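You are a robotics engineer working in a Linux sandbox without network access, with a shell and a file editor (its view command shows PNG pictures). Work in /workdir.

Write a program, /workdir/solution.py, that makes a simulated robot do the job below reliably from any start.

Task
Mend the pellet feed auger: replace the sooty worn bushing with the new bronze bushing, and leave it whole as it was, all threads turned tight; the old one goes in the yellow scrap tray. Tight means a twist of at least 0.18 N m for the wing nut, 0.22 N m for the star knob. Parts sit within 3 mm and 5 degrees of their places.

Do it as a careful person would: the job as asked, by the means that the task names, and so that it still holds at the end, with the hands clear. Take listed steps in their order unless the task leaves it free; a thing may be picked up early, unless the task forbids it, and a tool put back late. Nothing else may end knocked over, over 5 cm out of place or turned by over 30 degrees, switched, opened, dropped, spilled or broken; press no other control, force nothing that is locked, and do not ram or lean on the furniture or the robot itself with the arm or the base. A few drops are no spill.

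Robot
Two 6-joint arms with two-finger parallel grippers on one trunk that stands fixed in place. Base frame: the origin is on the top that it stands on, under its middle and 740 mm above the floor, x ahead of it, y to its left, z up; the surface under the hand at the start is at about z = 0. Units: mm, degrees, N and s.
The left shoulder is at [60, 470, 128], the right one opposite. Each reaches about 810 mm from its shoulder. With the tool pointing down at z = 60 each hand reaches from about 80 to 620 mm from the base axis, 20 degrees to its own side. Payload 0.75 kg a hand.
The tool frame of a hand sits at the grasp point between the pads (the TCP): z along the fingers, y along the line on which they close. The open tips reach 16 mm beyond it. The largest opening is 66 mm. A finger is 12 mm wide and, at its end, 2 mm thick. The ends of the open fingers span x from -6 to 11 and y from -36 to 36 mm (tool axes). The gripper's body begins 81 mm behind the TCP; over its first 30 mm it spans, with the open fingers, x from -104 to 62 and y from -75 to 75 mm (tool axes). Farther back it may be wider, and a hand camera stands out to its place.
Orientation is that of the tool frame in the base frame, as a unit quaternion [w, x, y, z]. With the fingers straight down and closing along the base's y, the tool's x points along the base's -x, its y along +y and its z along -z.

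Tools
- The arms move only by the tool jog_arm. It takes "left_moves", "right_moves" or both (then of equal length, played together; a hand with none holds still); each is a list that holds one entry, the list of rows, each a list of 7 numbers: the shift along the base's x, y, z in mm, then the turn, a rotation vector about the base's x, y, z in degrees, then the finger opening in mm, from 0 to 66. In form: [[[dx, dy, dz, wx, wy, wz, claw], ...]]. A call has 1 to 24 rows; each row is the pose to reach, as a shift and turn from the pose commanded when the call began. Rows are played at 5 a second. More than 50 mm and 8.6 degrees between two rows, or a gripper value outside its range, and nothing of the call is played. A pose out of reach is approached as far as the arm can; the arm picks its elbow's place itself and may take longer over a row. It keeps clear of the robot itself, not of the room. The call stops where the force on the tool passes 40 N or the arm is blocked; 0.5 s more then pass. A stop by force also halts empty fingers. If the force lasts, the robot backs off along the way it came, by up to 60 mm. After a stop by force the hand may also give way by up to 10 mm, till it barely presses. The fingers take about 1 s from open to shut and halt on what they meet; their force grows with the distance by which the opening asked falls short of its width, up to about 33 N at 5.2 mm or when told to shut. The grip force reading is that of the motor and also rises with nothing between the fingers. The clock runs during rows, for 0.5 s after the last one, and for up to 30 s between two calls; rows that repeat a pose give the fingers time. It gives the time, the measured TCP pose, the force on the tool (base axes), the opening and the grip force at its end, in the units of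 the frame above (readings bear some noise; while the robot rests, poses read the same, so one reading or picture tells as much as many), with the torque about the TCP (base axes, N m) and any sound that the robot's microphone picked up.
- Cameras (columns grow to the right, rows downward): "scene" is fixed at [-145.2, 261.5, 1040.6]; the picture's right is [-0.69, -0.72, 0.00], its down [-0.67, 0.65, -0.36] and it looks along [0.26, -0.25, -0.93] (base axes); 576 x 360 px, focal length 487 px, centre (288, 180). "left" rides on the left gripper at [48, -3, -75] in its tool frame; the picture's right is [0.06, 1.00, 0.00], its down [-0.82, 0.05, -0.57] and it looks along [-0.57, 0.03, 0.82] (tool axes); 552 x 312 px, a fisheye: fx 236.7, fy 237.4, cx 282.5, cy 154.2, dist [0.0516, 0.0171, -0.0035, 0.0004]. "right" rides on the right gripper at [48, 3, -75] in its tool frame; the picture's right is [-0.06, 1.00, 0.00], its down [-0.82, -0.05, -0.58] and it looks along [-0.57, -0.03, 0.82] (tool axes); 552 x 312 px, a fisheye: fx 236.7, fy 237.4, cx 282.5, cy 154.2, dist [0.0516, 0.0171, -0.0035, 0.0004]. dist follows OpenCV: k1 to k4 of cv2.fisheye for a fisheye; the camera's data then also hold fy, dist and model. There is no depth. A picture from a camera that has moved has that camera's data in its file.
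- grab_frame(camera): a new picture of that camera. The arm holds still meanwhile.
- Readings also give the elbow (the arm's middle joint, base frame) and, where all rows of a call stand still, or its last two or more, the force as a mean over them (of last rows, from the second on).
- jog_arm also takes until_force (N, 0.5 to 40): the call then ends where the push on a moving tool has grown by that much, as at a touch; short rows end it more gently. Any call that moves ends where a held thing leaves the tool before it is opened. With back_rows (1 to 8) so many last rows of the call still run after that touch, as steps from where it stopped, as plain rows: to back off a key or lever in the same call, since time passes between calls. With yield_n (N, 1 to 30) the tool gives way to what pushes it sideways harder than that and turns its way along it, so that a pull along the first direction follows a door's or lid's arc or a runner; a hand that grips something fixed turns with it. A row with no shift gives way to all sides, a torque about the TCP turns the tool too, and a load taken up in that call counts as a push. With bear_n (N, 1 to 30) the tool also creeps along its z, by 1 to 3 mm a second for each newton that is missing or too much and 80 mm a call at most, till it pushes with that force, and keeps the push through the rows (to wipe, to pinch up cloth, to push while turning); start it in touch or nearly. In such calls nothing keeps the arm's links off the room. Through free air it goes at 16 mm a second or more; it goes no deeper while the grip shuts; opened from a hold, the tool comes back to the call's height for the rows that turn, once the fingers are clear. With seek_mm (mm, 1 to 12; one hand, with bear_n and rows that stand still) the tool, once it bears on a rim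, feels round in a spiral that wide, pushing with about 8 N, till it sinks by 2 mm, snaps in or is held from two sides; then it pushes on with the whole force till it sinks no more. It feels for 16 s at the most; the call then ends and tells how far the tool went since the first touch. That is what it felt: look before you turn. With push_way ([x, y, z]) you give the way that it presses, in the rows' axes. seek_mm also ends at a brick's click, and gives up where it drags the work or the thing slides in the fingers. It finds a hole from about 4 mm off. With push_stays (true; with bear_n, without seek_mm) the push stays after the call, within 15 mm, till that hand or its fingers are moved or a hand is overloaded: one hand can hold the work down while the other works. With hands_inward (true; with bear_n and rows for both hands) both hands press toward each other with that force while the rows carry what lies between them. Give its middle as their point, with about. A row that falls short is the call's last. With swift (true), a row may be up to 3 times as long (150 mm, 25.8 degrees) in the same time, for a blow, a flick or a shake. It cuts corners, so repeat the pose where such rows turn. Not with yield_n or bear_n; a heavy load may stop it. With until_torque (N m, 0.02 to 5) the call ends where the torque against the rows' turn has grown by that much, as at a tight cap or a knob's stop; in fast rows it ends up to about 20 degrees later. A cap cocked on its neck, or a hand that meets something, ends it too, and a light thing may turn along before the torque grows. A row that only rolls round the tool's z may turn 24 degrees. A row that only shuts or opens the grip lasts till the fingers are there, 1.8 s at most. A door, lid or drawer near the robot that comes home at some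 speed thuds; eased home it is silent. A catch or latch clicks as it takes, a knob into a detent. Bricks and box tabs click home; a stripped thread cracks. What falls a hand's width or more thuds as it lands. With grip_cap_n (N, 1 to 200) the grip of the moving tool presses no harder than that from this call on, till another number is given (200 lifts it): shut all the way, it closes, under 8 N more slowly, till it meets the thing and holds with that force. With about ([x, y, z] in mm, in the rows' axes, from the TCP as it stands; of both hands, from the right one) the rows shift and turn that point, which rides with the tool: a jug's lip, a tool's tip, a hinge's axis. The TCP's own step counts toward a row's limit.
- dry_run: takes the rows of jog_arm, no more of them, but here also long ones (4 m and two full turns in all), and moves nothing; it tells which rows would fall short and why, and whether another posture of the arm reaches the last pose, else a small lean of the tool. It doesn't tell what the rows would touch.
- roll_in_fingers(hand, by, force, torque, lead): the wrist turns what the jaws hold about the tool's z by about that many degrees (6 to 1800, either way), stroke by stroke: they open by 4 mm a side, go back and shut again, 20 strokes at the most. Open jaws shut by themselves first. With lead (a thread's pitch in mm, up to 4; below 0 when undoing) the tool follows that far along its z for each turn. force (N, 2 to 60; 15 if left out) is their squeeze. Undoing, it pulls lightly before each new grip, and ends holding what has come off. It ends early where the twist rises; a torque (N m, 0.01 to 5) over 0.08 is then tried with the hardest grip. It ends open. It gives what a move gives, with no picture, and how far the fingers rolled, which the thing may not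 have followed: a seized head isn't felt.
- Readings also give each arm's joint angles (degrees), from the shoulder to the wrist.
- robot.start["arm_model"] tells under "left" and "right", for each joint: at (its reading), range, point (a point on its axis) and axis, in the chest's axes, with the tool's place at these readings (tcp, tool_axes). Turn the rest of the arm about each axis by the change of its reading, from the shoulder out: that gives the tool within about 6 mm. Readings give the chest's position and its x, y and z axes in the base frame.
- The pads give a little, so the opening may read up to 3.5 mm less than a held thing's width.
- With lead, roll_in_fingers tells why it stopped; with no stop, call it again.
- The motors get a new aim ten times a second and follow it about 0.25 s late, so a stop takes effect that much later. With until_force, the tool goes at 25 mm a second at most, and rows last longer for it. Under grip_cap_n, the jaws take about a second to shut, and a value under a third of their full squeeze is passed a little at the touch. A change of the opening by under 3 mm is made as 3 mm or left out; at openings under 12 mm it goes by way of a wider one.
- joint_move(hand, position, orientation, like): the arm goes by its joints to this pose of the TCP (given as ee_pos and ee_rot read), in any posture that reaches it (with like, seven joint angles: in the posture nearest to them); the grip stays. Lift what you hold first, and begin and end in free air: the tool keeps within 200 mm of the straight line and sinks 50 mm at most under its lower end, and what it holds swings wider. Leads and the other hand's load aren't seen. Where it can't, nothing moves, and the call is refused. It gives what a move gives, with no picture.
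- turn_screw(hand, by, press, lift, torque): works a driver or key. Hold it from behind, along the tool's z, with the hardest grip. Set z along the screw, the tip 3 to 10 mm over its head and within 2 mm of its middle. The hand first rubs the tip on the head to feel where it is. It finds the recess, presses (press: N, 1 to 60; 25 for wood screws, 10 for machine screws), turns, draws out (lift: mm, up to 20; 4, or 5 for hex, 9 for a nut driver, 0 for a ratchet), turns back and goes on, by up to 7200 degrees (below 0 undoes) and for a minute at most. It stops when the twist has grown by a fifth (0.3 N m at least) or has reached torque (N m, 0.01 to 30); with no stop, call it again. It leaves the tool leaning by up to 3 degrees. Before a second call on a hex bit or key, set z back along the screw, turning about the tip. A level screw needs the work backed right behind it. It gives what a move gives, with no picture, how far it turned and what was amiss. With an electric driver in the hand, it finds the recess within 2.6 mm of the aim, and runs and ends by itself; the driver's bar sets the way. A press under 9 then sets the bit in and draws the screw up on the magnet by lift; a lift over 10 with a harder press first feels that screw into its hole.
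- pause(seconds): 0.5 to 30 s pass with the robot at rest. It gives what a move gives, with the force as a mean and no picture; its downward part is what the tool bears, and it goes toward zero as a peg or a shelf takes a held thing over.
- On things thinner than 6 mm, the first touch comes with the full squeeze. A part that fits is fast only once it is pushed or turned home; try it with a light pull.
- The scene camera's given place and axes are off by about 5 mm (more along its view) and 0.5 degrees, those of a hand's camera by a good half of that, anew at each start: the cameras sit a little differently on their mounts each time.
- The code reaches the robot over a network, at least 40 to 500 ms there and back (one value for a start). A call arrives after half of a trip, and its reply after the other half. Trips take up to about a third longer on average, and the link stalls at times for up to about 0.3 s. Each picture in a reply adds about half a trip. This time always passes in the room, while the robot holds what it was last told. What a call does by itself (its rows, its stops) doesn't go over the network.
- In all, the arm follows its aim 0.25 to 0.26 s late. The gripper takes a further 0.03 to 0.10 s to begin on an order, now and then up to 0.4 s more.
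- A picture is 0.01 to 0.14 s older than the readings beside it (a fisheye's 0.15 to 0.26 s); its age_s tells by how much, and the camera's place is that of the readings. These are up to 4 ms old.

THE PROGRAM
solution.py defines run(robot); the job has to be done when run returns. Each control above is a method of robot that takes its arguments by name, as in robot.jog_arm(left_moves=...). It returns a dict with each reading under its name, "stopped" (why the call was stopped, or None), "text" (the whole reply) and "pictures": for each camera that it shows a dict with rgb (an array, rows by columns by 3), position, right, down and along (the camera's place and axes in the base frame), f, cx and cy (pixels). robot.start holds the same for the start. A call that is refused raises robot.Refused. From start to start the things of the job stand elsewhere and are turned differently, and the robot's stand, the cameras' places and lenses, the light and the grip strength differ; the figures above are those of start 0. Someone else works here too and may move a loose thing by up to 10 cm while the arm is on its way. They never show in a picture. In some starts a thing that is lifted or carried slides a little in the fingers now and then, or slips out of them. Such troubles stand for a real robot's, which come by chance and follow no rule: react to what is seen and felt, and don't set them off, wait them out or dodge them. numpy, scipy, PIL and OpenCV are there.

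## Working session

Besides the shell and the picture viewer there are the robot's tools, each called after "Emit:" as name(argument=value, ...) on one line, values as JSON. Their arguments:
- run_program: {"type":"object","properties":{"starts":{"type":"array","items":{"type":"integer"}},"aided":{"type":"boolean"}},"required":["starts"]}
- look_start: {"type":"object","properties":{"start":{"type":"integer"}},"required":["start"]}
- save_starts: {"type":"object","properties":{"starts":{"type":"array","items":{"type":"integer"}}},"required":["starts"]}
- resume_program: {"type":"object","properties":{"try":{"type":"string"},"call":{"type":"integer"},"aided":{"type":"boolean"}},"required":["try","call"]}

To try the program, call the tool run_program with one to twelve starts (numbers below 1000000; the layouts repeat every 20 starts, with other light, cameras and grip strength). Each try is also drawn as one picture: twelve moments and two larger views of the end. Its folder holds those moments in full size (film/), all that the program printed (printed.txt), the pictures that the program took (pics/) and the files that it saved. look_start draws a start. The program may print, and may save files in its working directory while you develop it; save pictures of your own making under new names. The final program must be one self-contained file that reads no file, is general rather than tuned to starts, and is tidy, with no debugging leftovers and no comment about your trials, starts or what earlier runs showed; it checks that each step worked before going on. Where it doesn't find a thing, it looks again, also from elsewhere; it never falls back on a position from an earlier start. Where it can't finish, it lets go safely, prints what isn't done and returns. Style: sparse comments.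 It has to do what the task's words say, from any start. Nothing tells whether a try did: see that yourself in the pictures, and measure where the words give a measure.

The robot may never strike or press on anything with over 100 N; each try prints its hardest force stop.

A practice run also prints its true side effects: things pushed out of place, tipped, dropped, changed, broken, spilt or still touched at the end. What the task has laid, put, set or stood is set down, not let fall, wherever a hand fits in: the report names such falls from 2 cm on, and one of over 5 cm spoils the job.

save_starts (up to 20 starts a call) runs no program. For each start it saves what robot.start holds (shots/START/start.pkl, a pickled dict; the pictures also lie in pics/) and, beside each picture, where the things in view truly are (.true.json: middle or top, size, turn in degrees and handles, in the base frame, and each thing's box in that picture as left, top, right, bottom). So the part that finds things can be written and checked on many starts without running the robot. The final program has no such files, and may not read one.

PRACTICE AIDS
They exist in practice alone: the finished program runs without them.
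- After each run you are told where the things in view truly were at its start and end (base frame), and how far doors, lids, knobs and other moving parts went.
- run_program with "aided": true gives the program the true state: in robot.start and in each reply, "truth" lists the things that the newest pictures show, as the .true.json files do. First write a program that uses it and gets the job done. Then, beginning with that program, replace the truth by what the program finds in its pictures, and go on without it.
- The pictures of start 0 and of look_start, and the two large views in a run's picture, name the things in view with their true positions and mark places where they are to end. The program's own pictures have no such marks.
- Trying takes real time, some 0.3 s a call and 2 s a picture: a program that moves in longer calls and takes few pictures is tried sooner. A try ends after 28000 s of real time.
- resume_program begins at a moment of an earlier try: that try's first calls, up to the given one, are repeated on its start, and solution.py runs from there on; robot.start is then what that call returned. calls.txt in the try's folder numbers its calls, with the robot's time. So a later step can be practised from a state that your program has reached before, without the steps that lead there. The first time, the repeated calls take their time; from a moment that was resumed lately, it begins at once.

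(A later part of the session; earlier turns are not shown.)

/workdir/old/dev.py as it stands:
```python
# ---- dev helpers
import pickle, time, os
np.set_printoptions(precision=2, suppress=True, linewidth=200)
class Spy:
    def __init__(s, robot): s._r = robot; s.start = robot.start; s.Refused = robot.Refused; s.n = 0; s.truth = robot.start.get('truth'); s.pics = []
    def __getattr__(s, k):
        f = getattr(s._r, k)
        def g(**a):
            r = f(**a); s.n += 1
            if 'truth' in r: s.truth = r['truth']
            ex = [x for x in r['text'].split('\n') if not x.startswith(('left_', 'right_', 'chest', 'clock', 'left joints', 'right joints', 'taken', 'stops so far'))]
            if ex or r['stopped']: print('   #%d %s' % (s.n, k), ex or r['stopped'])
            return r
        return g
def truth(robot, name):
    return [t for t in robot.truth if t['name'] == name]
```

```bash
cd /workdir && cat src/30_model.py src/50_plan.py
```

```text
def cloud(solids):
    return np.vstack([s.points() for s in solids])


class Kind:
    """How a part looks and is held: pinch is the pads' height over its foot, period the turn between like grips.

    For a part that has tipped over, fallen gives the pinch and width, sides the edges, rests the tilts and spins."""

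    def __init__(self, edges, bulk, pinch, width, period, pitch=0.0, travel=0.0, fallen=None, sides=None, rests=()):
        self.edges, self.bulk, self.points = edges, bulk, cloud(bulk)
        self.low, self.high = self.points.min(0), self.points.max(0)
        self.pinch, self.width, self.period, self.pitch, self.travel = pinch, width, period, pitch, travel
        self.fallen, self.sides, self.rests = fallen or (pinch, width), sides or edges, [(0, 0), *rests]

    def shape(self, tilt):
        return self.sides if tilt > 30 else self.edges

    def grip(self, T):
        """The pinch, the width and the opening to come with, for the part at T."""
        pinch, width = self.fallen if tilt_of(T) > 30 else (self.pinch, self.width)
        return pinch, width, min(66.0, width + 20)

    def laid(self, tilt, spin=0.0):
        """Its pose on the table when tilted so far, with its pinch over the origin."""
        T = pose(rot(Y * tilt) @ rot(Z * spin))
        body = cloud([s for s in self.bulk if s.radius] or self.bulk)
        return nudge(T, np.r_[-self.grip(T)[0] * T[0, 2], 0, -carry(T, body)[:, 2].min(), 0, 0, 0])

    def middle(self, T):
        return carry(T, Z * self.high[2] / 2)

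    def floor(self, T):
        return carry(T, self.points)[:, 2].min()

    def holds(self, T, step, lean, along, cant, skew):
        """Poses of a hand, in the frame of the part at T, that leans so far ahead, cants sideways and is skew to it."""
        pinch, tilt, turns = self.grip(T)[0], tilt_of(T), np.arange(0, 360, step)
        if tilt < 30:
            lift = (abs(lean) / 15 if self.pitch else max(-lean, 0) / 11) + abs(cant) / 3
            point = pose(rot(X * cant), (along, 0, pinch + lift))
            hands = [T @ point @ hand_pose((0, 0, 0), turn + skew, lean) for turn in turns]
        else:
            point, lowest = carry(T, Z * pinch), max(self.floor(T), 0) + 5 + abs(lean) / 12
            point[2] = point[2] if point[2] > lowest + 3 else lowest
            yaws = yaw_of(T) + turns if tilt > 150 else heading(T[:3, 2]) + np.array([0, 180])
            hands = [hand_pose(point, yaw, lean) for yaw in yaws]
        return inv(T) @ np.array(hands) @ pose(p=-Z * PADS)

    def rough_holds(self, T):
        """For each heading: an opening, poses of a hand that gets the part at T between its fingers at all, and their costs."""
        points, long = carry(T, self.points), self.high[0] > 33
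        for turn in range(0, 360, 15):
            yaw = heading(T[:3, 0] if long or tilt_of(T) % 170 < 10 else T[:3, 2]) + turn
            width, hands, costs = np.ptp(points @ rot(Z * yaw)[:, 1]), [], []
            opening = min(66.0, round(width) + 18)
            for lean, cant, along in itertools.product(range(-48, 49, 12), range(-24, 25, 8), (0, 28, -28, 55, -55) if long else (0,)):
                hand = hand_pose(self.middle(T) + along * T[:3, 0], yaw, lean) @ pose(rot(X * cant)) @ pose(p=-Z * PADS)
                hand = raised(hand, max(points[:, 2].min(), 0) + 1.5 - carry(hand, fingertips(opening))[:, 2].min())
                if carry(hand, Z * 16)[2] + width / 2 * abs(hand[2, 1]) < points[:, 2].max() - 3:
                    hands.append(hand)
                    costs.append(abs(lean) / 20 + abs(cant) / 8 + abs(along) / 20 + width / 25 + 1.5 * (turn % 90 > 0))
            if hands and (width < 60 or long and width < 80):
                yield opening, np.array(hands), np.array(costs)


def fingertips(opening):
    return [(x, y * opening / 2, 16) for x in (-2, 7.7) for y in (-1, 1)]


PADS = 12.0  # how far beyond the TCP the pads pinch
# The auger's frame: origin on the table under the shaft, x along the plate. Its chute may be on either side.
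STUD = 55.0
STUD_THREAD, STUD_TOP, SHOULDER, SHAFT_THREAD, SHAFT_TOP = 116.0, 128.0, 136.0, 150.0, 164.0
HOUSING = [block(-85.4, 85.4, -60.3, 60.3, 0, 4), Solid(4, 80, radius=30.5, rims=()), block(-70, 70, -36, 36, 80, 94),
           block(-23.1, 23.1, -74.5, 74.5, 20, 61.3, plain=True), ring(10.4, 93, 94),
           *(ring(4.7, 4, 9.5, (70.2 * i, 45.2 * j)) for i in (-1, 1) for j in (-1, 1)),
           *(ring(6.85, 94, 106, (STUD * i, 0)) for i in (-1, 1)),
           *(Solid(106, STUD_TOP, (STUD * i, 0), 3, plain=True) for i in (-1, 1)),
           Solid(94, SHOULDER, radius=6, plain=True), Solid(SHOULDER, SHAFT_TOP, radius=4, plain=True)]
HOUSING_POINTS = cloud(HOUSING)
SEATED_PLATE = block(-70, 70, -20, 20, 106, 116)
TRAY = [ring(None, 0, 25, outline=rounded(64.5, 49.5, 8))]
TRAY_POINTS = cloud([block(-65, 65, -50, -45, 0, 25), block(-65, 65, 45, 50, 0, 25),
                     block(-65, -60, -50, 50, 0, 25), block(60, 65, -50, 50, 0, 25)])
TRAY_FLOOR = 4.0
# The robot's post and its two bases, the wall at the table's right end and the clutter in its far left corner.
FIXTURES = np.vstack([cloud([Solid(0, 30, radius=45), Solid(0, 150, radius=25)]),
                      *(Solid(0, z, (60, y), r).points(10) for y in (-470, 470) for z, r in ((30, 100), (170, 50))),
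                      list(itertools.product(range(0, 640, 20), [-605], range(15, 500, 30))),
                      list(itertools.product(range(440, 640, 20), (595, 640, 690), range(15, 200, 30)))])
# How each is spotted from afar: a colour, the level and half sizes of its patch, and the shape.
AUGER_MARK = "red", 113, (70, 20), HOUSING + [SEATED_PLATE]
TRAY_MARK = "yellow", 15, (65, 50), TRAY

ARC = np.radians(np.linspace(20, 170, 12))
WING = np.array([(7, 3.3), (14, 6.5), (17, 12.5), (16.5, 17.5), (14, 19.7), (9.5, 19.7), (7.3, 17.5), (6.7, 11)])
BUSHING = Kind([Solid(12, 24, radius=17, bore=6.4), Solid(0, 12, radius=10, bore=6.4, rims=(0,))],
               [Solid(12, 24, radius=17), Solid(0, 12, radius=10)], 19, 32, 15,
               fallen=(18, 32), rests=((60, 0), (90, 0), (180, 0)))
PLATE = Kind([block(-70, 70, -20, 20, 0, 10), ring(6.8, 0, 10), *(ring(3.45, 0, 10, (STUD * i, 0)) for i in (-1, 1))],
             [block(-70, 70, -20, 20, 0, 10)], 6.5, 39.5, 180)
NUT = Kind([ring(7.04, 0, 11, bore=3.1),
            *(Wire(np.c_[i * (12 + 5.1 * np.cos(ARC)), 0 * ARC + 1.76 * j, 13.6 + 6.2 * np.sin(ARC)]) for i in (-1, 1) for j in (-1, 1))],
           [Solid(0, 11, radius=7), block(-17, 17, -2, 2, 4, 20)], 7.5, 12.5, 180, pitch=1.0, travel=6.3,
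           fallen=(13.6, 32), rests=((90, 72), (90, 90), (90, 108), (117, 90)),
           sides=[Solid(0, 11, radius=7, bore=3.1), *(Fin(WING * (i, 1), 1.76) for i in (-1, 1))])
GEAR = Kind([ring(24, 0, 14, outline=lobed(24, 28, 3.6, 2), bore=4.3)], [Solid(0, 14, radius=28)], 7.5, 53.2, 15,
            fallen=(7, 53.2), sides=[Solid(0, 14, radius=24, outline=lobed(24, 28, 3.6, 2), bore=4.3)], rests=((90, 0),))
KNOB = Kind([ring(14, 15, 28.5, outline=lobed(6, 16.85, 3.05, 10)), Solid(0, 15, radius=8, plain=True)],
            [Solid(16, 28.5, radius=16.5), Solid(0, 16, radius=8.5)], 20.5, 30, 60, pitch=1.25, travel=8.0,
            fallen=(21.7, 31), rests=((68, 30), (90, 30), (180, 0)),
            sides=[Solid(16.2, 28.5, radius=15, outline=lobed(6, 16.5, 3.6, 10)), Solid(0, 16.2, radius=8.6, bore=4, rims=(0,))])


class Part:
    """One part. Its pose is in the auger's frame while it is on its pin, else in the base frame, or None if not known.

    Its gates are the heights at which it may catch on its way down the pin, each with the play that it has there."""

    def __init__(self, name, kind, seat, gates, colour=None, pinned=True):
        self.name, self.kind, self.seat, self.gates, self.colour = name, kind, upright(seat), gates, colour
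        self.top = gates[0][0]
        self.pinned, self.pose, self.last_seen, self.sought = pinned, self.seat if pinned else None, None, []
        self.lifted_at, self.threaded, self.aloft = 0.0, False, False

    def height(self):
        """How far above its seat it is on its pin."""
        return self.pose[2, 3] - self.seat[2, 3]

    def put_on(self, height, yaw):
        self.pinned, self.pose = True, upright(self.seat[:3, 3] + Z * np.clip(height, 0, self.kind.travel), yaw)

    def tilt(self):
        """How it lies, or lay before it was lifted."""
        return self.lifted_at if self.pose is None else tilt_of(self.pose)

    def lose(self, T, slipped=False):
        self.pinned, self.threaded, self.pose, self.last_seen = False, False, None, T[:3, 3]
        self.aloft = slipped or T[2, 3] > 60


Places = collections.namedtuple("Places", "costs poses rise")
HAND_BOXES = [((-104, -75, -135), (62, 75, -81)), ((20, -25, -100), (66, 25, -62)), ((-55, -55, -245), (55, 55, -135))]
HAND_CORNERS = np.array([(x, y, high[2]) for low, high in HAND_BOXES for x in (low[0], high[0]) for y in (low[1], high[1])])
KNUCKLES = [(-10, -30, -40), (-10, 30, -40)]
STROKE_OPEN = 45.0
SWEEP = np.array([1, 1, 1, 0.5, 0.5, 0.2])  # how much each joint moves the hand


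def outside(P, low, high):
    return np.maximum(np.subtract(low, P), P - high).max(1)


def clearance(tool, opening, points, kind=None, grasp=None):
    """How far the hand, and what it holds, stays from the points and the hand's body from the table."""
    near = points[np.abs(points - tool[:3, 3] + 110 * tool[:3, 2]).max(1) < 200]
    room = carry(tool, HAND_CORNERS)[:, 2].min() - 8
    if len(near):
        P = carry(inv(tool), near)
        x, y, back = P[:, 0], np.abs(P[:, 1]) - opening / 2, 16 - P[:, 2]
        fingers = np.max([-2 - 0.365 * back - x, x - 7.7 - 0.2 * back, -y, y - 2.1 - 0.43 * back, -back, back - 97], 0)
        room = min(room, fingers.min(), *(outside(P, *box).min() - 5 for box in HAND_BOXES))
        if kind is not None:
            room = min(room, outside(carry(inv(grasp), P), kind.low, kind.high).min())
    return room


def forearm_clearance(arm, q, points):
    tall = points[points[:, 2] > 110]
    elbow, wrist = arm.chain.links(q)[2][[2, 4]]
    t = np.clip((tall - wrist) @ (elbow - wrist) / norm(elbow - wrist) ** 2, 0, 1)
    return np.linalg.norm(tall - wrist - t[:, None] * (elbow - wrist), axis=1).min(initial=500) - 45


def hop(lean, share):
    """How far the open hand rises on its way back, so that it passes over the part, also with the lower finger."""
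    return 18 + 0.3 * abs(lean) * np.sin(np.pi * share)


def lean_of(tool):
    return 180 - tilt_of(tool)


class Planner:
    """Rates poses and ways of one arm among obstacle points."""

    def __init__(self, arm, points):
        self.arm, self.points, self.known = arm, points, {}

    def strains(self, tools, opening, rise, strokes):
        """What it costs the arm to work at each of these poses and rise from it, or inf; strokes turn half a round from there."""
        arm = self.arm
        # A hold that is already taken gets some leeway.
        spare, dip = (0.45, 5) if arm.load else (0.0, 1)
        q = arm.postures(tools)
        strain = np.maximum(arm.strain(q), arm.strain(arm.postures(raised(tools, rise))))
        from_base = np.maximum(np.abs(carry_all(tools, KNUCKLES) - arm.shoulder * (1, 1, 0)) - Z * 80, 0)
        strain = np.maximum(strain, (185 - np.linalg.norm(from_base, axis=2).min(1)) / 32)
        tips = carry_all(tools, fingertips(opening))
        fine = (strain <= 1 + spare) & (tips[..., 2].min(1) > -dip) & (carry_all(tools, HAND_CORNERS)[..., 2].min(1) > 8.5)
        costs = strain + 2 * np.maximum(strain - 0.7, 0) + 8 * np.maximum(strain - 0.9, 0) + np.abs(q[:, 5]) / 600
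        if strokes:
            lean = np.degrees(np.arccos(np.clip(-tools[:, 2, 2], -1, 1)))
            fine &= (np.abs(q[:, 5] + 180 * arm.chain.sense) < arm.LIMITS[5, 1]) & (lean < 27 + 20 * spare)
            costs += (np.maximum(lean - 12, 0) / 7) ** 2
        return np.where(fine, costs, np.inf)

    def crowding(self, tool, opening, rise, strokes):
        """What the things around such a pose add to its cost."""
        if any(norm(d[:3]) < 45 and norm(d[3:]) < 25 for d in (gap(raised(tool, rise), T) for T in self.arm.shunned)):
            return np.inf
        poses = [(tool, opening - 18), *((raised(tool, dz), opening) for dz in np.linspace(0, rise, 4))]
        if strokes:
            poses += [(rolled(tool, roll), STROKE_OPEN) for roll in (0, 180)]
            for t in np.linspace(0, 1, 13):
                poses += [(rolled(tool, 180 * t), opening - 20), (raised(rolled(tool, 180 * t), hop(lean_of(tool), t)), STROKE_OPEN)]
        room = min(12, forearm_clearance(self.arm, self.arm.postures(tool[None])[0], self.points))
        for T, gape in poses:
            room = min(room, clearance(T, gape, self.points))
            if room < (-1.5 if self.arm.load else 0.5):
                return np.inf
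        return 1.5 * (1 - room / 12) + max(0, 3 - room)

    def cheapest(self, tools, extras, work, bound=np.inf, count=1, most=400):
        """So many of the poses, as (cost, index), that cost least and less than bound; work is (opening, rise, strokes)."""
        least, found = extras + self.strains(tools, *work), []
        for i in np.argsort(least)[:most]:
            if least[i] >= bound:
                break
            key = (np.round(tools[i, :3] * (100, 100, 100, 1)).astype(int).tobytes(), work)
                self.known[key] = self.crowding(tools[i], *work)
            if least[i] + self.known[key] < bound:
                found = sorted([*found, (least[i] + self.known[key], i)])[:count]
                bound = found[-1][0] if len(found) == count else bound
        return found

    def placing(self, kind, grasp, opening, places, bound=np.inf):
        """The cheapest of the places for a part held so, as (cost, pose); the pose is None if there is none."""
        costs, poses, rise = places
        if len(poses) and tilt_of(poses[0]) % 179 > 1:
            # A tilted part is spun about its axis till the fingers close level.
            poses = np.vstack([rolled(poses, turn - yaw_of(inv(grasp))) for turn in (0, 180)])
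            costs = np.tile(costs, 2)
        strokes = kind.pitch > 0 and bool((poses[:, 2, 3] > 100).any())
        for cost, i in self.cheapest(poses @ inv(grasp), costs, (opening, rise, strokes), bound) if len(poses) else ():
            return cost, poses[i]
        return np.inf, None

    def hold(self, kind, source, rise, places, strokes=False, step=15):
        """The cheapest hold on a part at source with which it also gets to one of the places, or None."""
        if not len(places.poses):
            return None
        best, opening = (np.inf, None), kind.grip(source)[2]
        slant = abs(tilt_of(source) - tilt_of(places.poses[0])) / 2
        leans = range(-52, 53, 4) if slant > 10 else range(-42, 43, 6)
        alongs, cants = ((0, 15, -15, 30, -30), (0, 6, -6)) if kind is PLATE else ((0,), (0,))
        skews = (0, 15, -15) if kind is NUT and not strokes and tilt_of(source) < 30 else (0,)
        ways = [(abs(abs(lean) - slant) / 9 + 0.4 * (lean < 0) + np.abs(rest) @ (1 / 10, 1 / 3, 1 / 5), lean, *rest)
                for lean, *rest in itertools.product(leans, alongs, cants, skews)]
        for base, *way in sorted(ways):
            if base >= best[0]:
                break
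            holds = kind.holds(source, step if strokes or kind.period == 15 else kind.period, *way)
            for first, i in self.cheapest(source @ holds, base, (opening, rise, strokes), best[0], 4):
                second, _ = self.placing(kind, inv(holds[i]), opening, places, best[0] - first)
                best = min(best, (first + second, holds[i]), key=lambda option: option[0])
        if best[1] is None and step > 5 and (strokes or kind is BUSHING):
            return self.hold(kind, source, rise, places, strokes, 5)
        return best[1]

    def place_for_load(self, places):
        arm = self.arm
        return self.placing(arm.load.kind, arm.grasp, min(66.0, round(arm.opening) + 20), places)[1]

    def room_at(self, q, opening):
        arm = self.arm
        tool, kind = arm.tool_at(q), arm.load and arm.load.kind
        lowest = carry(tool @ arm.grasp, kind.points)[:, 2].min() if kind else tool[2, 3] - 16
        return min(lowest, clearance(tool, opening, self.points, kind, arm.grasp), forearm_clearance(arm, q, self.points))

    def ascent(self, q, opening):
        """Joint poses, with their heights, that lead up from q, sidestepping where the arm or the room asks for it."""
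        arm, way = self.arm, []
        while True:
            tool = arm.tool_at(q)
            way.append((tool[2, 3], q))
            inward = (arm.shoulder - tool[:3, 3] + 200 * tool[:3, 2]) * (1, 1, 0)
            best = -np.inf, None
            for step, turn in [(0, 0), *((step, turn) for step in (18, 36) for turn in (0, 60, -60, 120, -120, 180))]:
                if tool[2, 3] > 340 or best[0] > 20 - step / 6:
                    break
                new = arm.reach(pose(tool[:3, :3], tool[:3, 3] + rot(Z * turn) @ inward / norm(inward) * step + Z * 40),
                                spare=max(0, arm.strain(q) - 1) + 0.2)
                if new is not None:
                    new[5] = q[5] + wrap(new[5] - q[5])
                    best = max(best, (min(21, self.room_at(new, opening)) - step / 6, new), key=lambda option: option[0])
            q = best[1]
            if q is None:
                return way

    def rooms(self, way, opening, ends):
        """The room at small steps along a way of joint poses, save where it is just leaving or nearing a cramped end."""
        for a, b in zip(way, way[1:]):
            for q in np.linspace(a, b, 2 + int((np.abs(b - a) * SWEEP).max() / 1.2)):
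                room, p = self.room_at(q, opening), self.arm.tool_at(q)[:3, 3]
                yield room if all(room < least + norm(p - end) / 10 - 2 for end, least in ends) else np.inf

    def detour(self, goal, opening, ends, margin):
        """Legs that lead to the goal by two poses picked from a scatter around the way's ends, or None."""
        def free(*way):
            return all(room >= margin for room in self.rooms(way, opening, ends))

        def handy(q):
            tool = self.arm.tool_at(q)
            return lean_of(tool) < 50 and (np.abs(tool[:3, 3]) < (500, 560, 400)).all() and self.room_at(q, opening) > margin + 12

        start, scatter = self.arm.q, CHANCE.normal(size=(400, 6)) * (22, 10, 22, 15, 20, 25)
        firsts, lasts = ([q for q in np.clip([Arm.HOME, *(end + scatter)], *Arm.LIMITS.T) if handy(q) and free(end, q)] for end in (start, goal))
        ways = sorted(([start, a, b, goal] for a in firsts for b in lasts), key=lambda way: np.linalg.norm(np.diff(way, axis=0) * SWEEP, axis=1).sum())
        return next(([[q] for q in way[1:]] for way in ways[:100] + ways[100::1 + len(ways) // 300] if free(*way[1:3])), None)

    def route(self, goal, opening):
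        """Legs, each a list of joint poses, that lead to the goal over everything in between; none if there is no way."""
        start, wanted = self.arm.q, 20
        ends = [(self.arm.tool_at(q)[:3, 3], self.room_at(q, opening)) for q in (start, goal)]
        best = min(self.rooms([start, goal], opening, ends)), [[goal]]
        ascents = [] if best[0] >= wanted else [self.ascent(q, opening) for q in (start, goal)]
        for height, via in [*((height, []) for height in range(130, 371, 40)), (250, [Arm.HOME]), (370, [Arm.HOME])]:
            if best[0] >= wanted:
                break
            up, down = ([q for i, (z, q) in enumerate(way) if not i or z < height + 20] for way in ascents)
            room = min(self.rooms(up + via + down[::-1], opening, ends))
            if room > best[0] + 1:
                best = room, [leg for leg in (up[1:], via, down[-1:], down[-2::-1]) if leg]
        for margin in (11, 5, 1):
            legs = best[1] if best[0] >= margin else self.detour(goal, opening, ends, margin)
            if legs:
                return legs
        return []
```

```bash
cd /workdir && cat t26.py; echo ----; cat t25.py; echo ----; cat dev.py; echo ----; cat lib.py; cat ed.py
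```

```text
from lib import *
KINDS=dict(nut=NUT,gear=GEAR,knob=KNOB,plate=PLATE,bushing=BUSHING)
P=pickle.load(open('pairs.pkl','rb'));R={}
for k in (0,1): R.update(pickle.load(open('rec%d.pkl'%k,'rb')))
ims=[]
for i in map(int,sys.argv[1:]):
    p=P[i];T,s=R[i][1]
    for e in p['entries'][:2]:
        im=overlay(anyview(e),KINDS[p['kind']].sides,T,zoom=2.2,box=45)
        cv2.putText(im,'#%d %.2f T%.0f'%(i,s,tilt_of(T)),(2,14),0,.5,(0,255,255),1);ims.append(im)
    print(i,p['run'],p['label'],p.get('true'),KINDS[p['kind']].middle(T).round(),round(tilt_of(T)))
while len(ims)%6: ims.append(ims[0]*0)
cv2.imwrite('/tmp/m.png',np.vstack([np.hstack(ims[i:i+6]) for i in range(0,len(ims),6)]))
----
from lib import *
KINDS=dict(nut=NUT,gear=GEAR,knob=KNOB,plate=PLATE,bushing=BUSHING)
P=pickle.load(open('pairs.pkl','rb'));R={}
for k in (0,1): R.update(pickle.load(open('rec%d.pkl'%k,'rb')))
import collections
G=collections.defaultdict(list)
for i,(one,two) in sorted(R.items()):
    p=P[i];G[p['where'],p['kind'],p['label']].append((round(two[1],2),round(one[1],2),i))
for k,v in sorted(G.items(),key=str):
    v.sort()
    print(k,len(v),' '.join('%.2f/%.2f#%d'%x for x in (v if len(v)<20 else (v[:12] if k[2] else v[-12:]))))
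----
# ---- dev helpers
import pickle, time, os, io, traceback
np.set_printoptions(precision=1, suppress=True, linewidth=200)
_print = print
def print(*a, **k):
    if not str(a[0]).startswith('Mishap'): _print(*a, **k)
class Spy:
    def __init__(s, robot, n=0): s._r = robot; s.start = robot.start; s.Refused = robot.Refused; s.n = n; s.truth = {}; s.fresh = []; s.clock=robot.start['clock']; s.note(robot.start); s.last=robot.start
    def note(s, r):
        for t in r.get('truth') or []:
            s.truth[t['name'] + ('' if 'nut' not in t['name'] else str([u for u in r['truth'] if 'nut' in u['name']].index(t)))] = t
        if r.get('truth') is not None: s.fresh = r['truth']
    def __getattr__(s, k):
        f = getattr(s._r, k)
        def g(**a):
            r = f(**a); s.n += 1; s.note(r); s.clock = r.get('clock', s.clock)
            if 'left_force' in r: s.last = r
            ex = [x for x in r['text'].split('\n') if not x.strip().startswith(('left_', 'right_', 'chest', 'clock', 'left joints', 'right joints', 'taken', 'stops so far', 'hardest press', 'hardest press of'))]
            if k != 'dry_run' and (ex or r['stopped']): say('!', k, str(ex or r['stopped'])[:170].replace('the commanded pose is now the measured one', ''))
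            return r
        return g
LOG, MOVES, D = [], [], {}
TRACE = open('trace.txt', 'w')
def say(*a, loud=False):
    r = D['robot']; line = '%d %.0fs ' % (r.n, r.clock) + ' '.join(('%.2f' % x if isinstance(x, float) else str(x)) for x in a)
    print(line, file=TRACE, flush=True)
    if loud: print(line)
def ps(T): return '%s y%.0f t%.0f' % (T[:3, 3], yaw_of(T), min(tilt_of(T), 180 - tilt_of(T)))
def true_of(part):
    key = part.name.split()[-1]; 
    return [(t['centre'], t['yaw'], t['tilt']) for t in getattr(D['robot'], 'fresh', []) if key in t['name'] and 'centre' in t]
def hook(cls, name, after, before=None):
    f = getattr(cls, name)
    def g(self, *a, **k):
        pre = before(self, *a, **k) if before else None
        r = f(self, *a, **k); after(self, r, pre, *a, **k); return r
    setattr(cls, name, g)
def logscene(job, v, pre):
    v.idx = len(LOG); LOG.append(dict(tag='scene', rgb=v.rgb, f=v.f, c=v.c, k=v.k, pose=v.pose, tool=None, truth=getattr(job.robot, 'fresh', None)))
hook(Job, 'scene', logscene)
hook(Job, 'find_auger', lambda s, r, pre, views: say('auger', r, s.cal.x[:3], s.arm.errors()[:6], s.scene_shift))
def logpic(arm, v, pre):
    v.entry = dict(tag='%d' % arm.robot.n, rgb=v.rgb, f=v.f, c=v.c, k=v.k, pose=v.pose, tool=v.tool, op=arm.opening, truth=getattr(arm.robot, 'fresh', None), auger=arm.cal.auger(), load=arm.load and arm.load.name, grasp=arm.grasp, arm=arm.name)
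    v.idx = len(LOG); LOG.append(v.entry)
hook(Arm, 'look', logpic)
def repose(arm, r, pre, v):
    if hasattr(v, 'entry'): v.entry.update(pose=v.pose, tool=v.tool, auger=arm.cal.auger())
hook(Arm, 'place', repose)
hook(Arm, 'fit_auger', lambda s, r, pre, v, *a, **k: say('  pic', v.idx, 'auger', r, float(v.share), 'corr', gap(v.tool, pre), 'at', ps(v.tool)), lambda s, v, *a, **k: v.tool)
hook(Arm, 'fit_fingers', lambda s, r, pre, v: r or say('  pic', v.idx, 'FINGERS FAILED'))
def played(s, r, pre, targets, *a, **k):
    MOVES.append((s.name, pre, targets[-1], s.q, s.lag, s.learned, k.get("learn"), s.load and s.load.name))
    say('    mv', ps(s.tool), 'err', gap(s.tool, s.tool_at(targets[-1])), 'op', s.opening, 'F', np.array(r[s.name + '_force']), 'tw', float(s.twist))
hook(Arm, 'play', played, lambda s, *a, **k: s.q)
def owner(s, shape): return [p for p in s.parts if shape in (p.kind.edges, p.kind.sides)][0]
hook(Job, 'match', lambda s, r, pre, v, shape, guess, *a, **k: say('  pic', v.idx, 'held' if len(a) > 1 else 'part', owner(s, shape).name.split()[-1], ps(r[0]), 'T%.0f' % tilt_of(r[0]), 'moved', gap(r[0], guess[len(guess) // 2 * (len(a) < 2)]), 'n', len(guess), 'share', float(r[1]), true_of(owner(s, shape))))
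hook(Job, 'blobs', lambda s, r, pre, part, views, o: say('  blobs', part.name, [v.idx for v in views], *[T[:2, 3] for T in r[:5]]))
hook(Job, 'find_tray', lambda s, r, pre, *a: say('  tray', ps(s.tray)))
hook(Job, 'see_tray', lambda s, r, pre, *a: say('  tray seen', ps(s.tray)))
hook(Job, 'close_on', lambda s, r, pre, arm, part: say('  shut', part.name, arm.opening))
hook(Arm, 'send', lambda s, r, pre, rows, *a, **k: len(rows) == 1 and abs(rows[0][5]) > 3 and say('    twist', float(s.twist), float(s.lag[5])))
hook(Pin, 'note', lambda s, r, pre, o, play, passed: say('  gate', 'passed' if passed else 'MISS', o, play, 'next', s.likeliest()))
_send, _lift = Arm.send, Job.lift
def lift(job, arm, part, grasp):
    D['lifts'] = D.get('lifts', -1) + 1
    if D['lifts'] in D['plan']:
        D['armed'] = D['plan'][D['lifts']]
    _lift(job, arm, part, grasp)
def send(arm, rows, claw=None, **o):
    if not arm.load: D['armed'] = None
    if D.get('armed') is not None and arm.load and claw is None and len(rows) >= 4:
        if D['armed'] >= len(rows): D['armed'] -= len(rows)
        else:
            k = min(D['armed'], len(rows) - 1); D['armed'] = None; name = arm.load.name
            at = nudge(arm.tool, rows[k]) @ arm.grasp
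            _send(arm, rows[:k + 2], ([0] * k + [min(66, arm.opening + 12)] * 2)[:len(rows)], **o)
            r = arm.grip(0); arm.rest(2.0); D['dropped'] = name
            say('DROP', name, at[:3, 3].round(), loud=True)
            return r
    return _send(arm, rows, claw, **o)
Arm.send, Job.lift = send, lift
def landed(s, r, pre, part, *a):
    if D.get('dropped') == part.name and part.pose is not None:
        D['dropped'] = None; say('FOUND', 'pin' if part.pinned else '', s.where(part)[:3, 3].round(), 'T%.0f' % tilt_of(part.pose), loud=True)
hook(Job, 'search', landed)
hook(Job, 'rescue', lambda *a: None, lambda s, part: say('RESCUE', part.name, loud=True))
hook(Job, 'recognise', lambda s, r, pre, part, views, T, leaning=False: say('  recog', part.name, [v.idx for v in views], 'at', T[:3, 3].round(), 'score', float(r[1]), r[0] is not None and (part.kind.middle(r[0]).round(), round(tilt_of(r[0]))), 'bare %.1f' % s.table.bareness(T[:3, 3]), 'cpu %.0f' % (time.process_time() - pre), true_of(part)), lambda *a, **k: time.process_time())
class Pk(pickle.Pickler):
    def persistent_id(s, o):
        if o is D['robot']: return 'ROBOT'
        if isinstance(o, (type, Kind)):
            for k, v in globals().items():
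                if v is o: return k
class Unpk(pickle.Unpickler):
    def persistent_load(s, k): return D['robot'] if k == 'ROBOT' else globals()[k]
CFG = {}
exec(open('/workdir/cfg.py').read())
def run(robot):
    first = 0; rng = np.random.default_rng(int(abs(robot.start['left_ee_pos'][0] * 1000 + robot.start['right_force'][0] * 10)))
    D['plan'] = CFG.get('plan') or {int(i): int(rng.choice([3, 4, rng.integers(5, 35), rng.integers(5, 35)])) for i in rng.choice(CFG.get('among', 12), CFG.get('drops', 0), replace=False)}
    if CFG.get('resume'):
        path, first = CFG['resume']; D['robot'] = Spy(robot)
        job, n = Unpk(open('/workdir/runs/%s/ck_%d.pkl' % (path, first), 'rb')).load(); D['robot'].n = n
        for p in job.parts: p.threaded = getattr(p, 'threaded', False); p.sought = getattr(p, 'sought', [])
        for a in job.arms:
            q = a.q; a.take(robot.start) if a.name + '_ee_pos' in robot.start else None; a.lag = a.lag + q - a.q
    else:
        D['robot'] = Spy(robot); job = Job(D['robot'])
    t0 = time.time()
    try:
        for i, (what, step, arguments) in enumerate(job.steps()):
            if i < first: continue
            if i > CFG.get('last', 99): break
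            Pk(open('ck_%d.pkl' % i, 'wb')).dump((job, D['robot'].n)); say('STEP', i, what, loud=CFG.get('loud', False))
            def traced(*a):
                try: step(*a)
                except (Trouble, robot.Refused) as e:
                    key = (D['robot'].n, str(e)); say('MISHAP', i, e, loud=key != D.get('said')); D['said'] = key
                    Pk(open('mis_%d.pkl' % D['robot'].n, 'wb')).dump((job, D['robot'].n)); raise
            if job.attempt(traced, arguments, CFG.get('tries', 8)): raise Trouble('gave up')
        say('DONE', loud=True)
    except Exception as e:
        say('FAILED', i, what, repr(e), loud=True); traceback.print_exc(file=TRACE)
        if not isinstance(e, Trouble): print(traceback.format_exc()[-700:])
    finally:
        try:
            v = View(D['robot'].grab_frame(camera='scene')['pictures']['scene']); LOG.append(dict(tag='end', rgb=v.rgb, f=v.f, c=v.c, k=v.k, pose=v.pose, tool=None, truth=getattr(D['robot'], 'fresh', None)))
        except Exception: pass
        pickle.dump(LOG, open('log.pkl', 'wb')); pickle.dump(MOVES, open('moves.pkl', 'wb')); print('real %.0f s, cpu %.0f s' % (time.time() - t0, time.process_time())); TRACE.flush()
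----
import glob,pickle,json,sys
exec(''.join(open(f).read() for f in sorted(glob.glob('/workdir/src/*.py'))))
from mont import mont
np.set_printoptions(precision=2, suppress=True, linewidth=200)
def logview(e):
    v=View.__new__(View);v.rgb=e['rgb'];v.height,v.width=v.rgb.shape[:2];v.f=e['f'];v.c=e['c'];v.k=e['k'];v.pose=v.read=e['pose'];v.tool=e['tool'];v.opening=e['op']
    v.lab=cv2.GaussianBlur(cv2.cvtColor(v.rgb.astype(np.float32)/255,cv2.COLOR_RGB2LAB),(0,0),0.6);v.mask_fingers(inv(v.tool)@v.pose,v.opening);v.known=np.zeros_like(v.masked);return v
def load(run): return pickle.load(open(glob.glob(f'/workdir/runs/{run}*/log.pkl')[0],'rb'))
def ortho(v,T,half,px=400):
    g=(np.arange(px)+.5)/px*2*half-half;P=np.stack([*np.meshgrid(g,-g),np.zeros((px,px))],-1)
    return v.sample(v.pixels(carry(T,P)),v.rgb)[:,:,::-1].copy()
def plot(series,w=600,h=220,title=''):
    im=np.full((h,w,3),255,np.uint8);xs=np.concatenate([s[0] for s in series]);ys=np.concatenate([s[1] for s in series])
    x0,x1,y0,y1=xs.min(),xs.max()+1e-9,ys.min(),ys.max()+1e-9
    f=lambda x,y:(int(45+(x-x0)/(x1-x0)*(w-55)),int(h-18-(y-y0)/(y1-y0)*(h-28)))
    for y in np.linspace(y0,y1,5): cv2.line(im,f(x0,y),f(x1,y),(220,220,220));cv2.putText(im,'%.2f'%y,(0,f(x0,y)[1]+4),0,.38,(0,0,0))
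    for x in np.linspace(x0,x1,5): cv2.line(im,f(x,y0),f(x,y1),(220,220,220));cv2.putText(im,'%.1f'%x,(f(x,y0)[0]-18,h-4),0,.38,(0,0,0))
    for s,c in zip(series,[(200,0,0),(0,0,255),(0,160,0),(160,0,160),(0,160,160)]):
        p=[f(x,y) for x,y in zip(s[0],s[1])]
        for a in p: cv2.circle(im,a,2,c,-1)
        if len(s)>2: cv2.polylines(im,[np.array(p)],False,c)
    cv2.putText(im,title,(50,20),0,.5,(0,0,0));return im
def scenes():
    out=[]
    for f in sorted(glob.glob('/workdir/runs/*/scene.pkl')):
        pic,th,qs,start=pickle.load(open(f,'rb'));out.append((f.split('/')[-2].split('start')[1],pic,th,qs,start))
    return out
def allscenes():
    out=[(n,View(p),th) for n,p,th,qs,st in scenes()]
    for n in range(20):
        st=pickle.load(open(f'/workdir/shots/{n}/start.pkl','rb'));th={}
        for f in glob.glob(f'/workdir/shots/{n}/pics/*.true.json'):
            j=json.load(open(f))
            for t in (j if isinstance(j,list) else j.get('things',j)): th[t['name']]=t
        out.append((str(n),View(st['pictures']['scene']),th))
    return out
def anyview(e):
    if e['tool'] is not None: return logview(e)
    v=View.__new__(View);v.rgb=e['rgb'];v.height,v.width=v.rgb.shape[:2];v.f=e['f'];v.c=e['c'];v.k=e['k'];v.pose=v.read=e['pose']
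    v.lab=cv2.GaussianBlur(cv2.cvtColor(v.rgb.astype(np.float32)/255,cv2.COLOR_RGB2LAB),(0,0),0.6);v.masked=v.known=np.zeros((v.height,v.width),bool);return v
class FakeRobot:
    class Refused(Exception): pass
class _Unpk(pickle.Unpickler):
    def persistent_load(s, k): return FakeRobot() if k == 'ROBOT' else globals()[k]
    def find_class(s, m, n): return globals()[n] if n in globals() and 'numpy' not in m else super().find_class(m, n)
def ck(run, name):
    return _Unpk(open(glob.glob(f'/workdir/runs/{run}*/{name}.pkl')[0], 'rb')).load()[0].up()
def up(job):
    for a in job.arms:
        a.width=getattr(a,'width',0.);c=a.chain;tool,axes,points=c.links(np.zeros(6));c.sense=np.sign(axes[0,2]);c.bones=points[2]-points[1],norm(points[4]-points[2]),norm(tool[:3,3]-points[4])
    for p in job.parts: p.lifted_at=getattr(p,'lifted_at',0.);p.aloft=getattr(p,'aloft',False);p.threaded=getattr(p,'threaded',False);p.sought=getattr(p,'sought',[])
    return job
Job.up=up
def overlay(v, shape, T, camera=None, zoom=3, box=None, colour=(0,255,0)):
    cam = inv(T) @ (v.pose if camera is None else camera)
    P,_=seen_edges(v,shape,cam,(),1.5);uv=v.pixels(P,cam)
    c=np.median(uv,0).astype(int);r=box or int(np.abs(uv-c).max()+15)
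    im=cv2.copyMakeBorder(v.rgb[:,:,::-1],r+300,r+300,r+300,r+300,0)[c[1]+300:c[1]+300+2*r,c[0]+300:c[0]+300+2*r]
    z=zoom if box else 330/(2*r)
    im=cv2.resize(im,(int(round(2*r*z)),)*2,interpolation=cv2.INTER_CUBIC)
    for p in (uv-c+r+.5)*z: cv2.circle(im,(int(p[0]),int(p[1])),1,colour,-1)
    return im
def showmap(job, marks=(), name='/tmp/m.png'):
    im=np.zeros((680,1200,3),np.uint8)
    b=cv2.resize(job.table.bare.astype(np.uint8)*90,(1200,680),interpolation=0);im[:]=b[...,None]
    for p in job.table.obstacles: cv2.circle(im,(int(p[1]+600),int(p[0]+40)),2,(0,int(p[2]*.9),255),-1)
    for p in job.things()[::3]: cv2.circle(im,(int(p[1]+600),int(p[0]+40)),1,(255,100,0),-1)
    for p in marks: cv2.circle(im,(int(p[1]+600),int(p[0]+40)),4,(0,255,0),1)
    im=cv2.resize(im[::-1,::-1],None,fx=.75,fy=.75,interpolation=cv2.INTER_AREA)
    cv2.imwrite(name,im);return im
def pics(run, camera):
    out=[]
    for f in sorted(glob.glob(f'/workdir/runs/{run}*/pics/*_{camera}.json')):
        j=json.load(open(f));j['rgb']=cv2.imread(f[:-4]+'png')[:,:,::-1].copy();j['file']=f.split('/')[-1];out.append(j)
    return out
def sub(f, a, b):
    p='/workdir/'+('src/' if f[0].isdigit() else '')+f
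    s=open(p).read(); assert s.count(a)>=1,(f,a); open(p,'w').write(s.replace(a,b))
def between(f, a, b, new):
    p='/workdir/'+('src/' if f[0].isdigit() else '')+f
    s=open(p).read(); i=s.index(a); j=s.index(b,i+1) if b else len(s); open(p,'w').write(s[:i]+new+s[j:])
```

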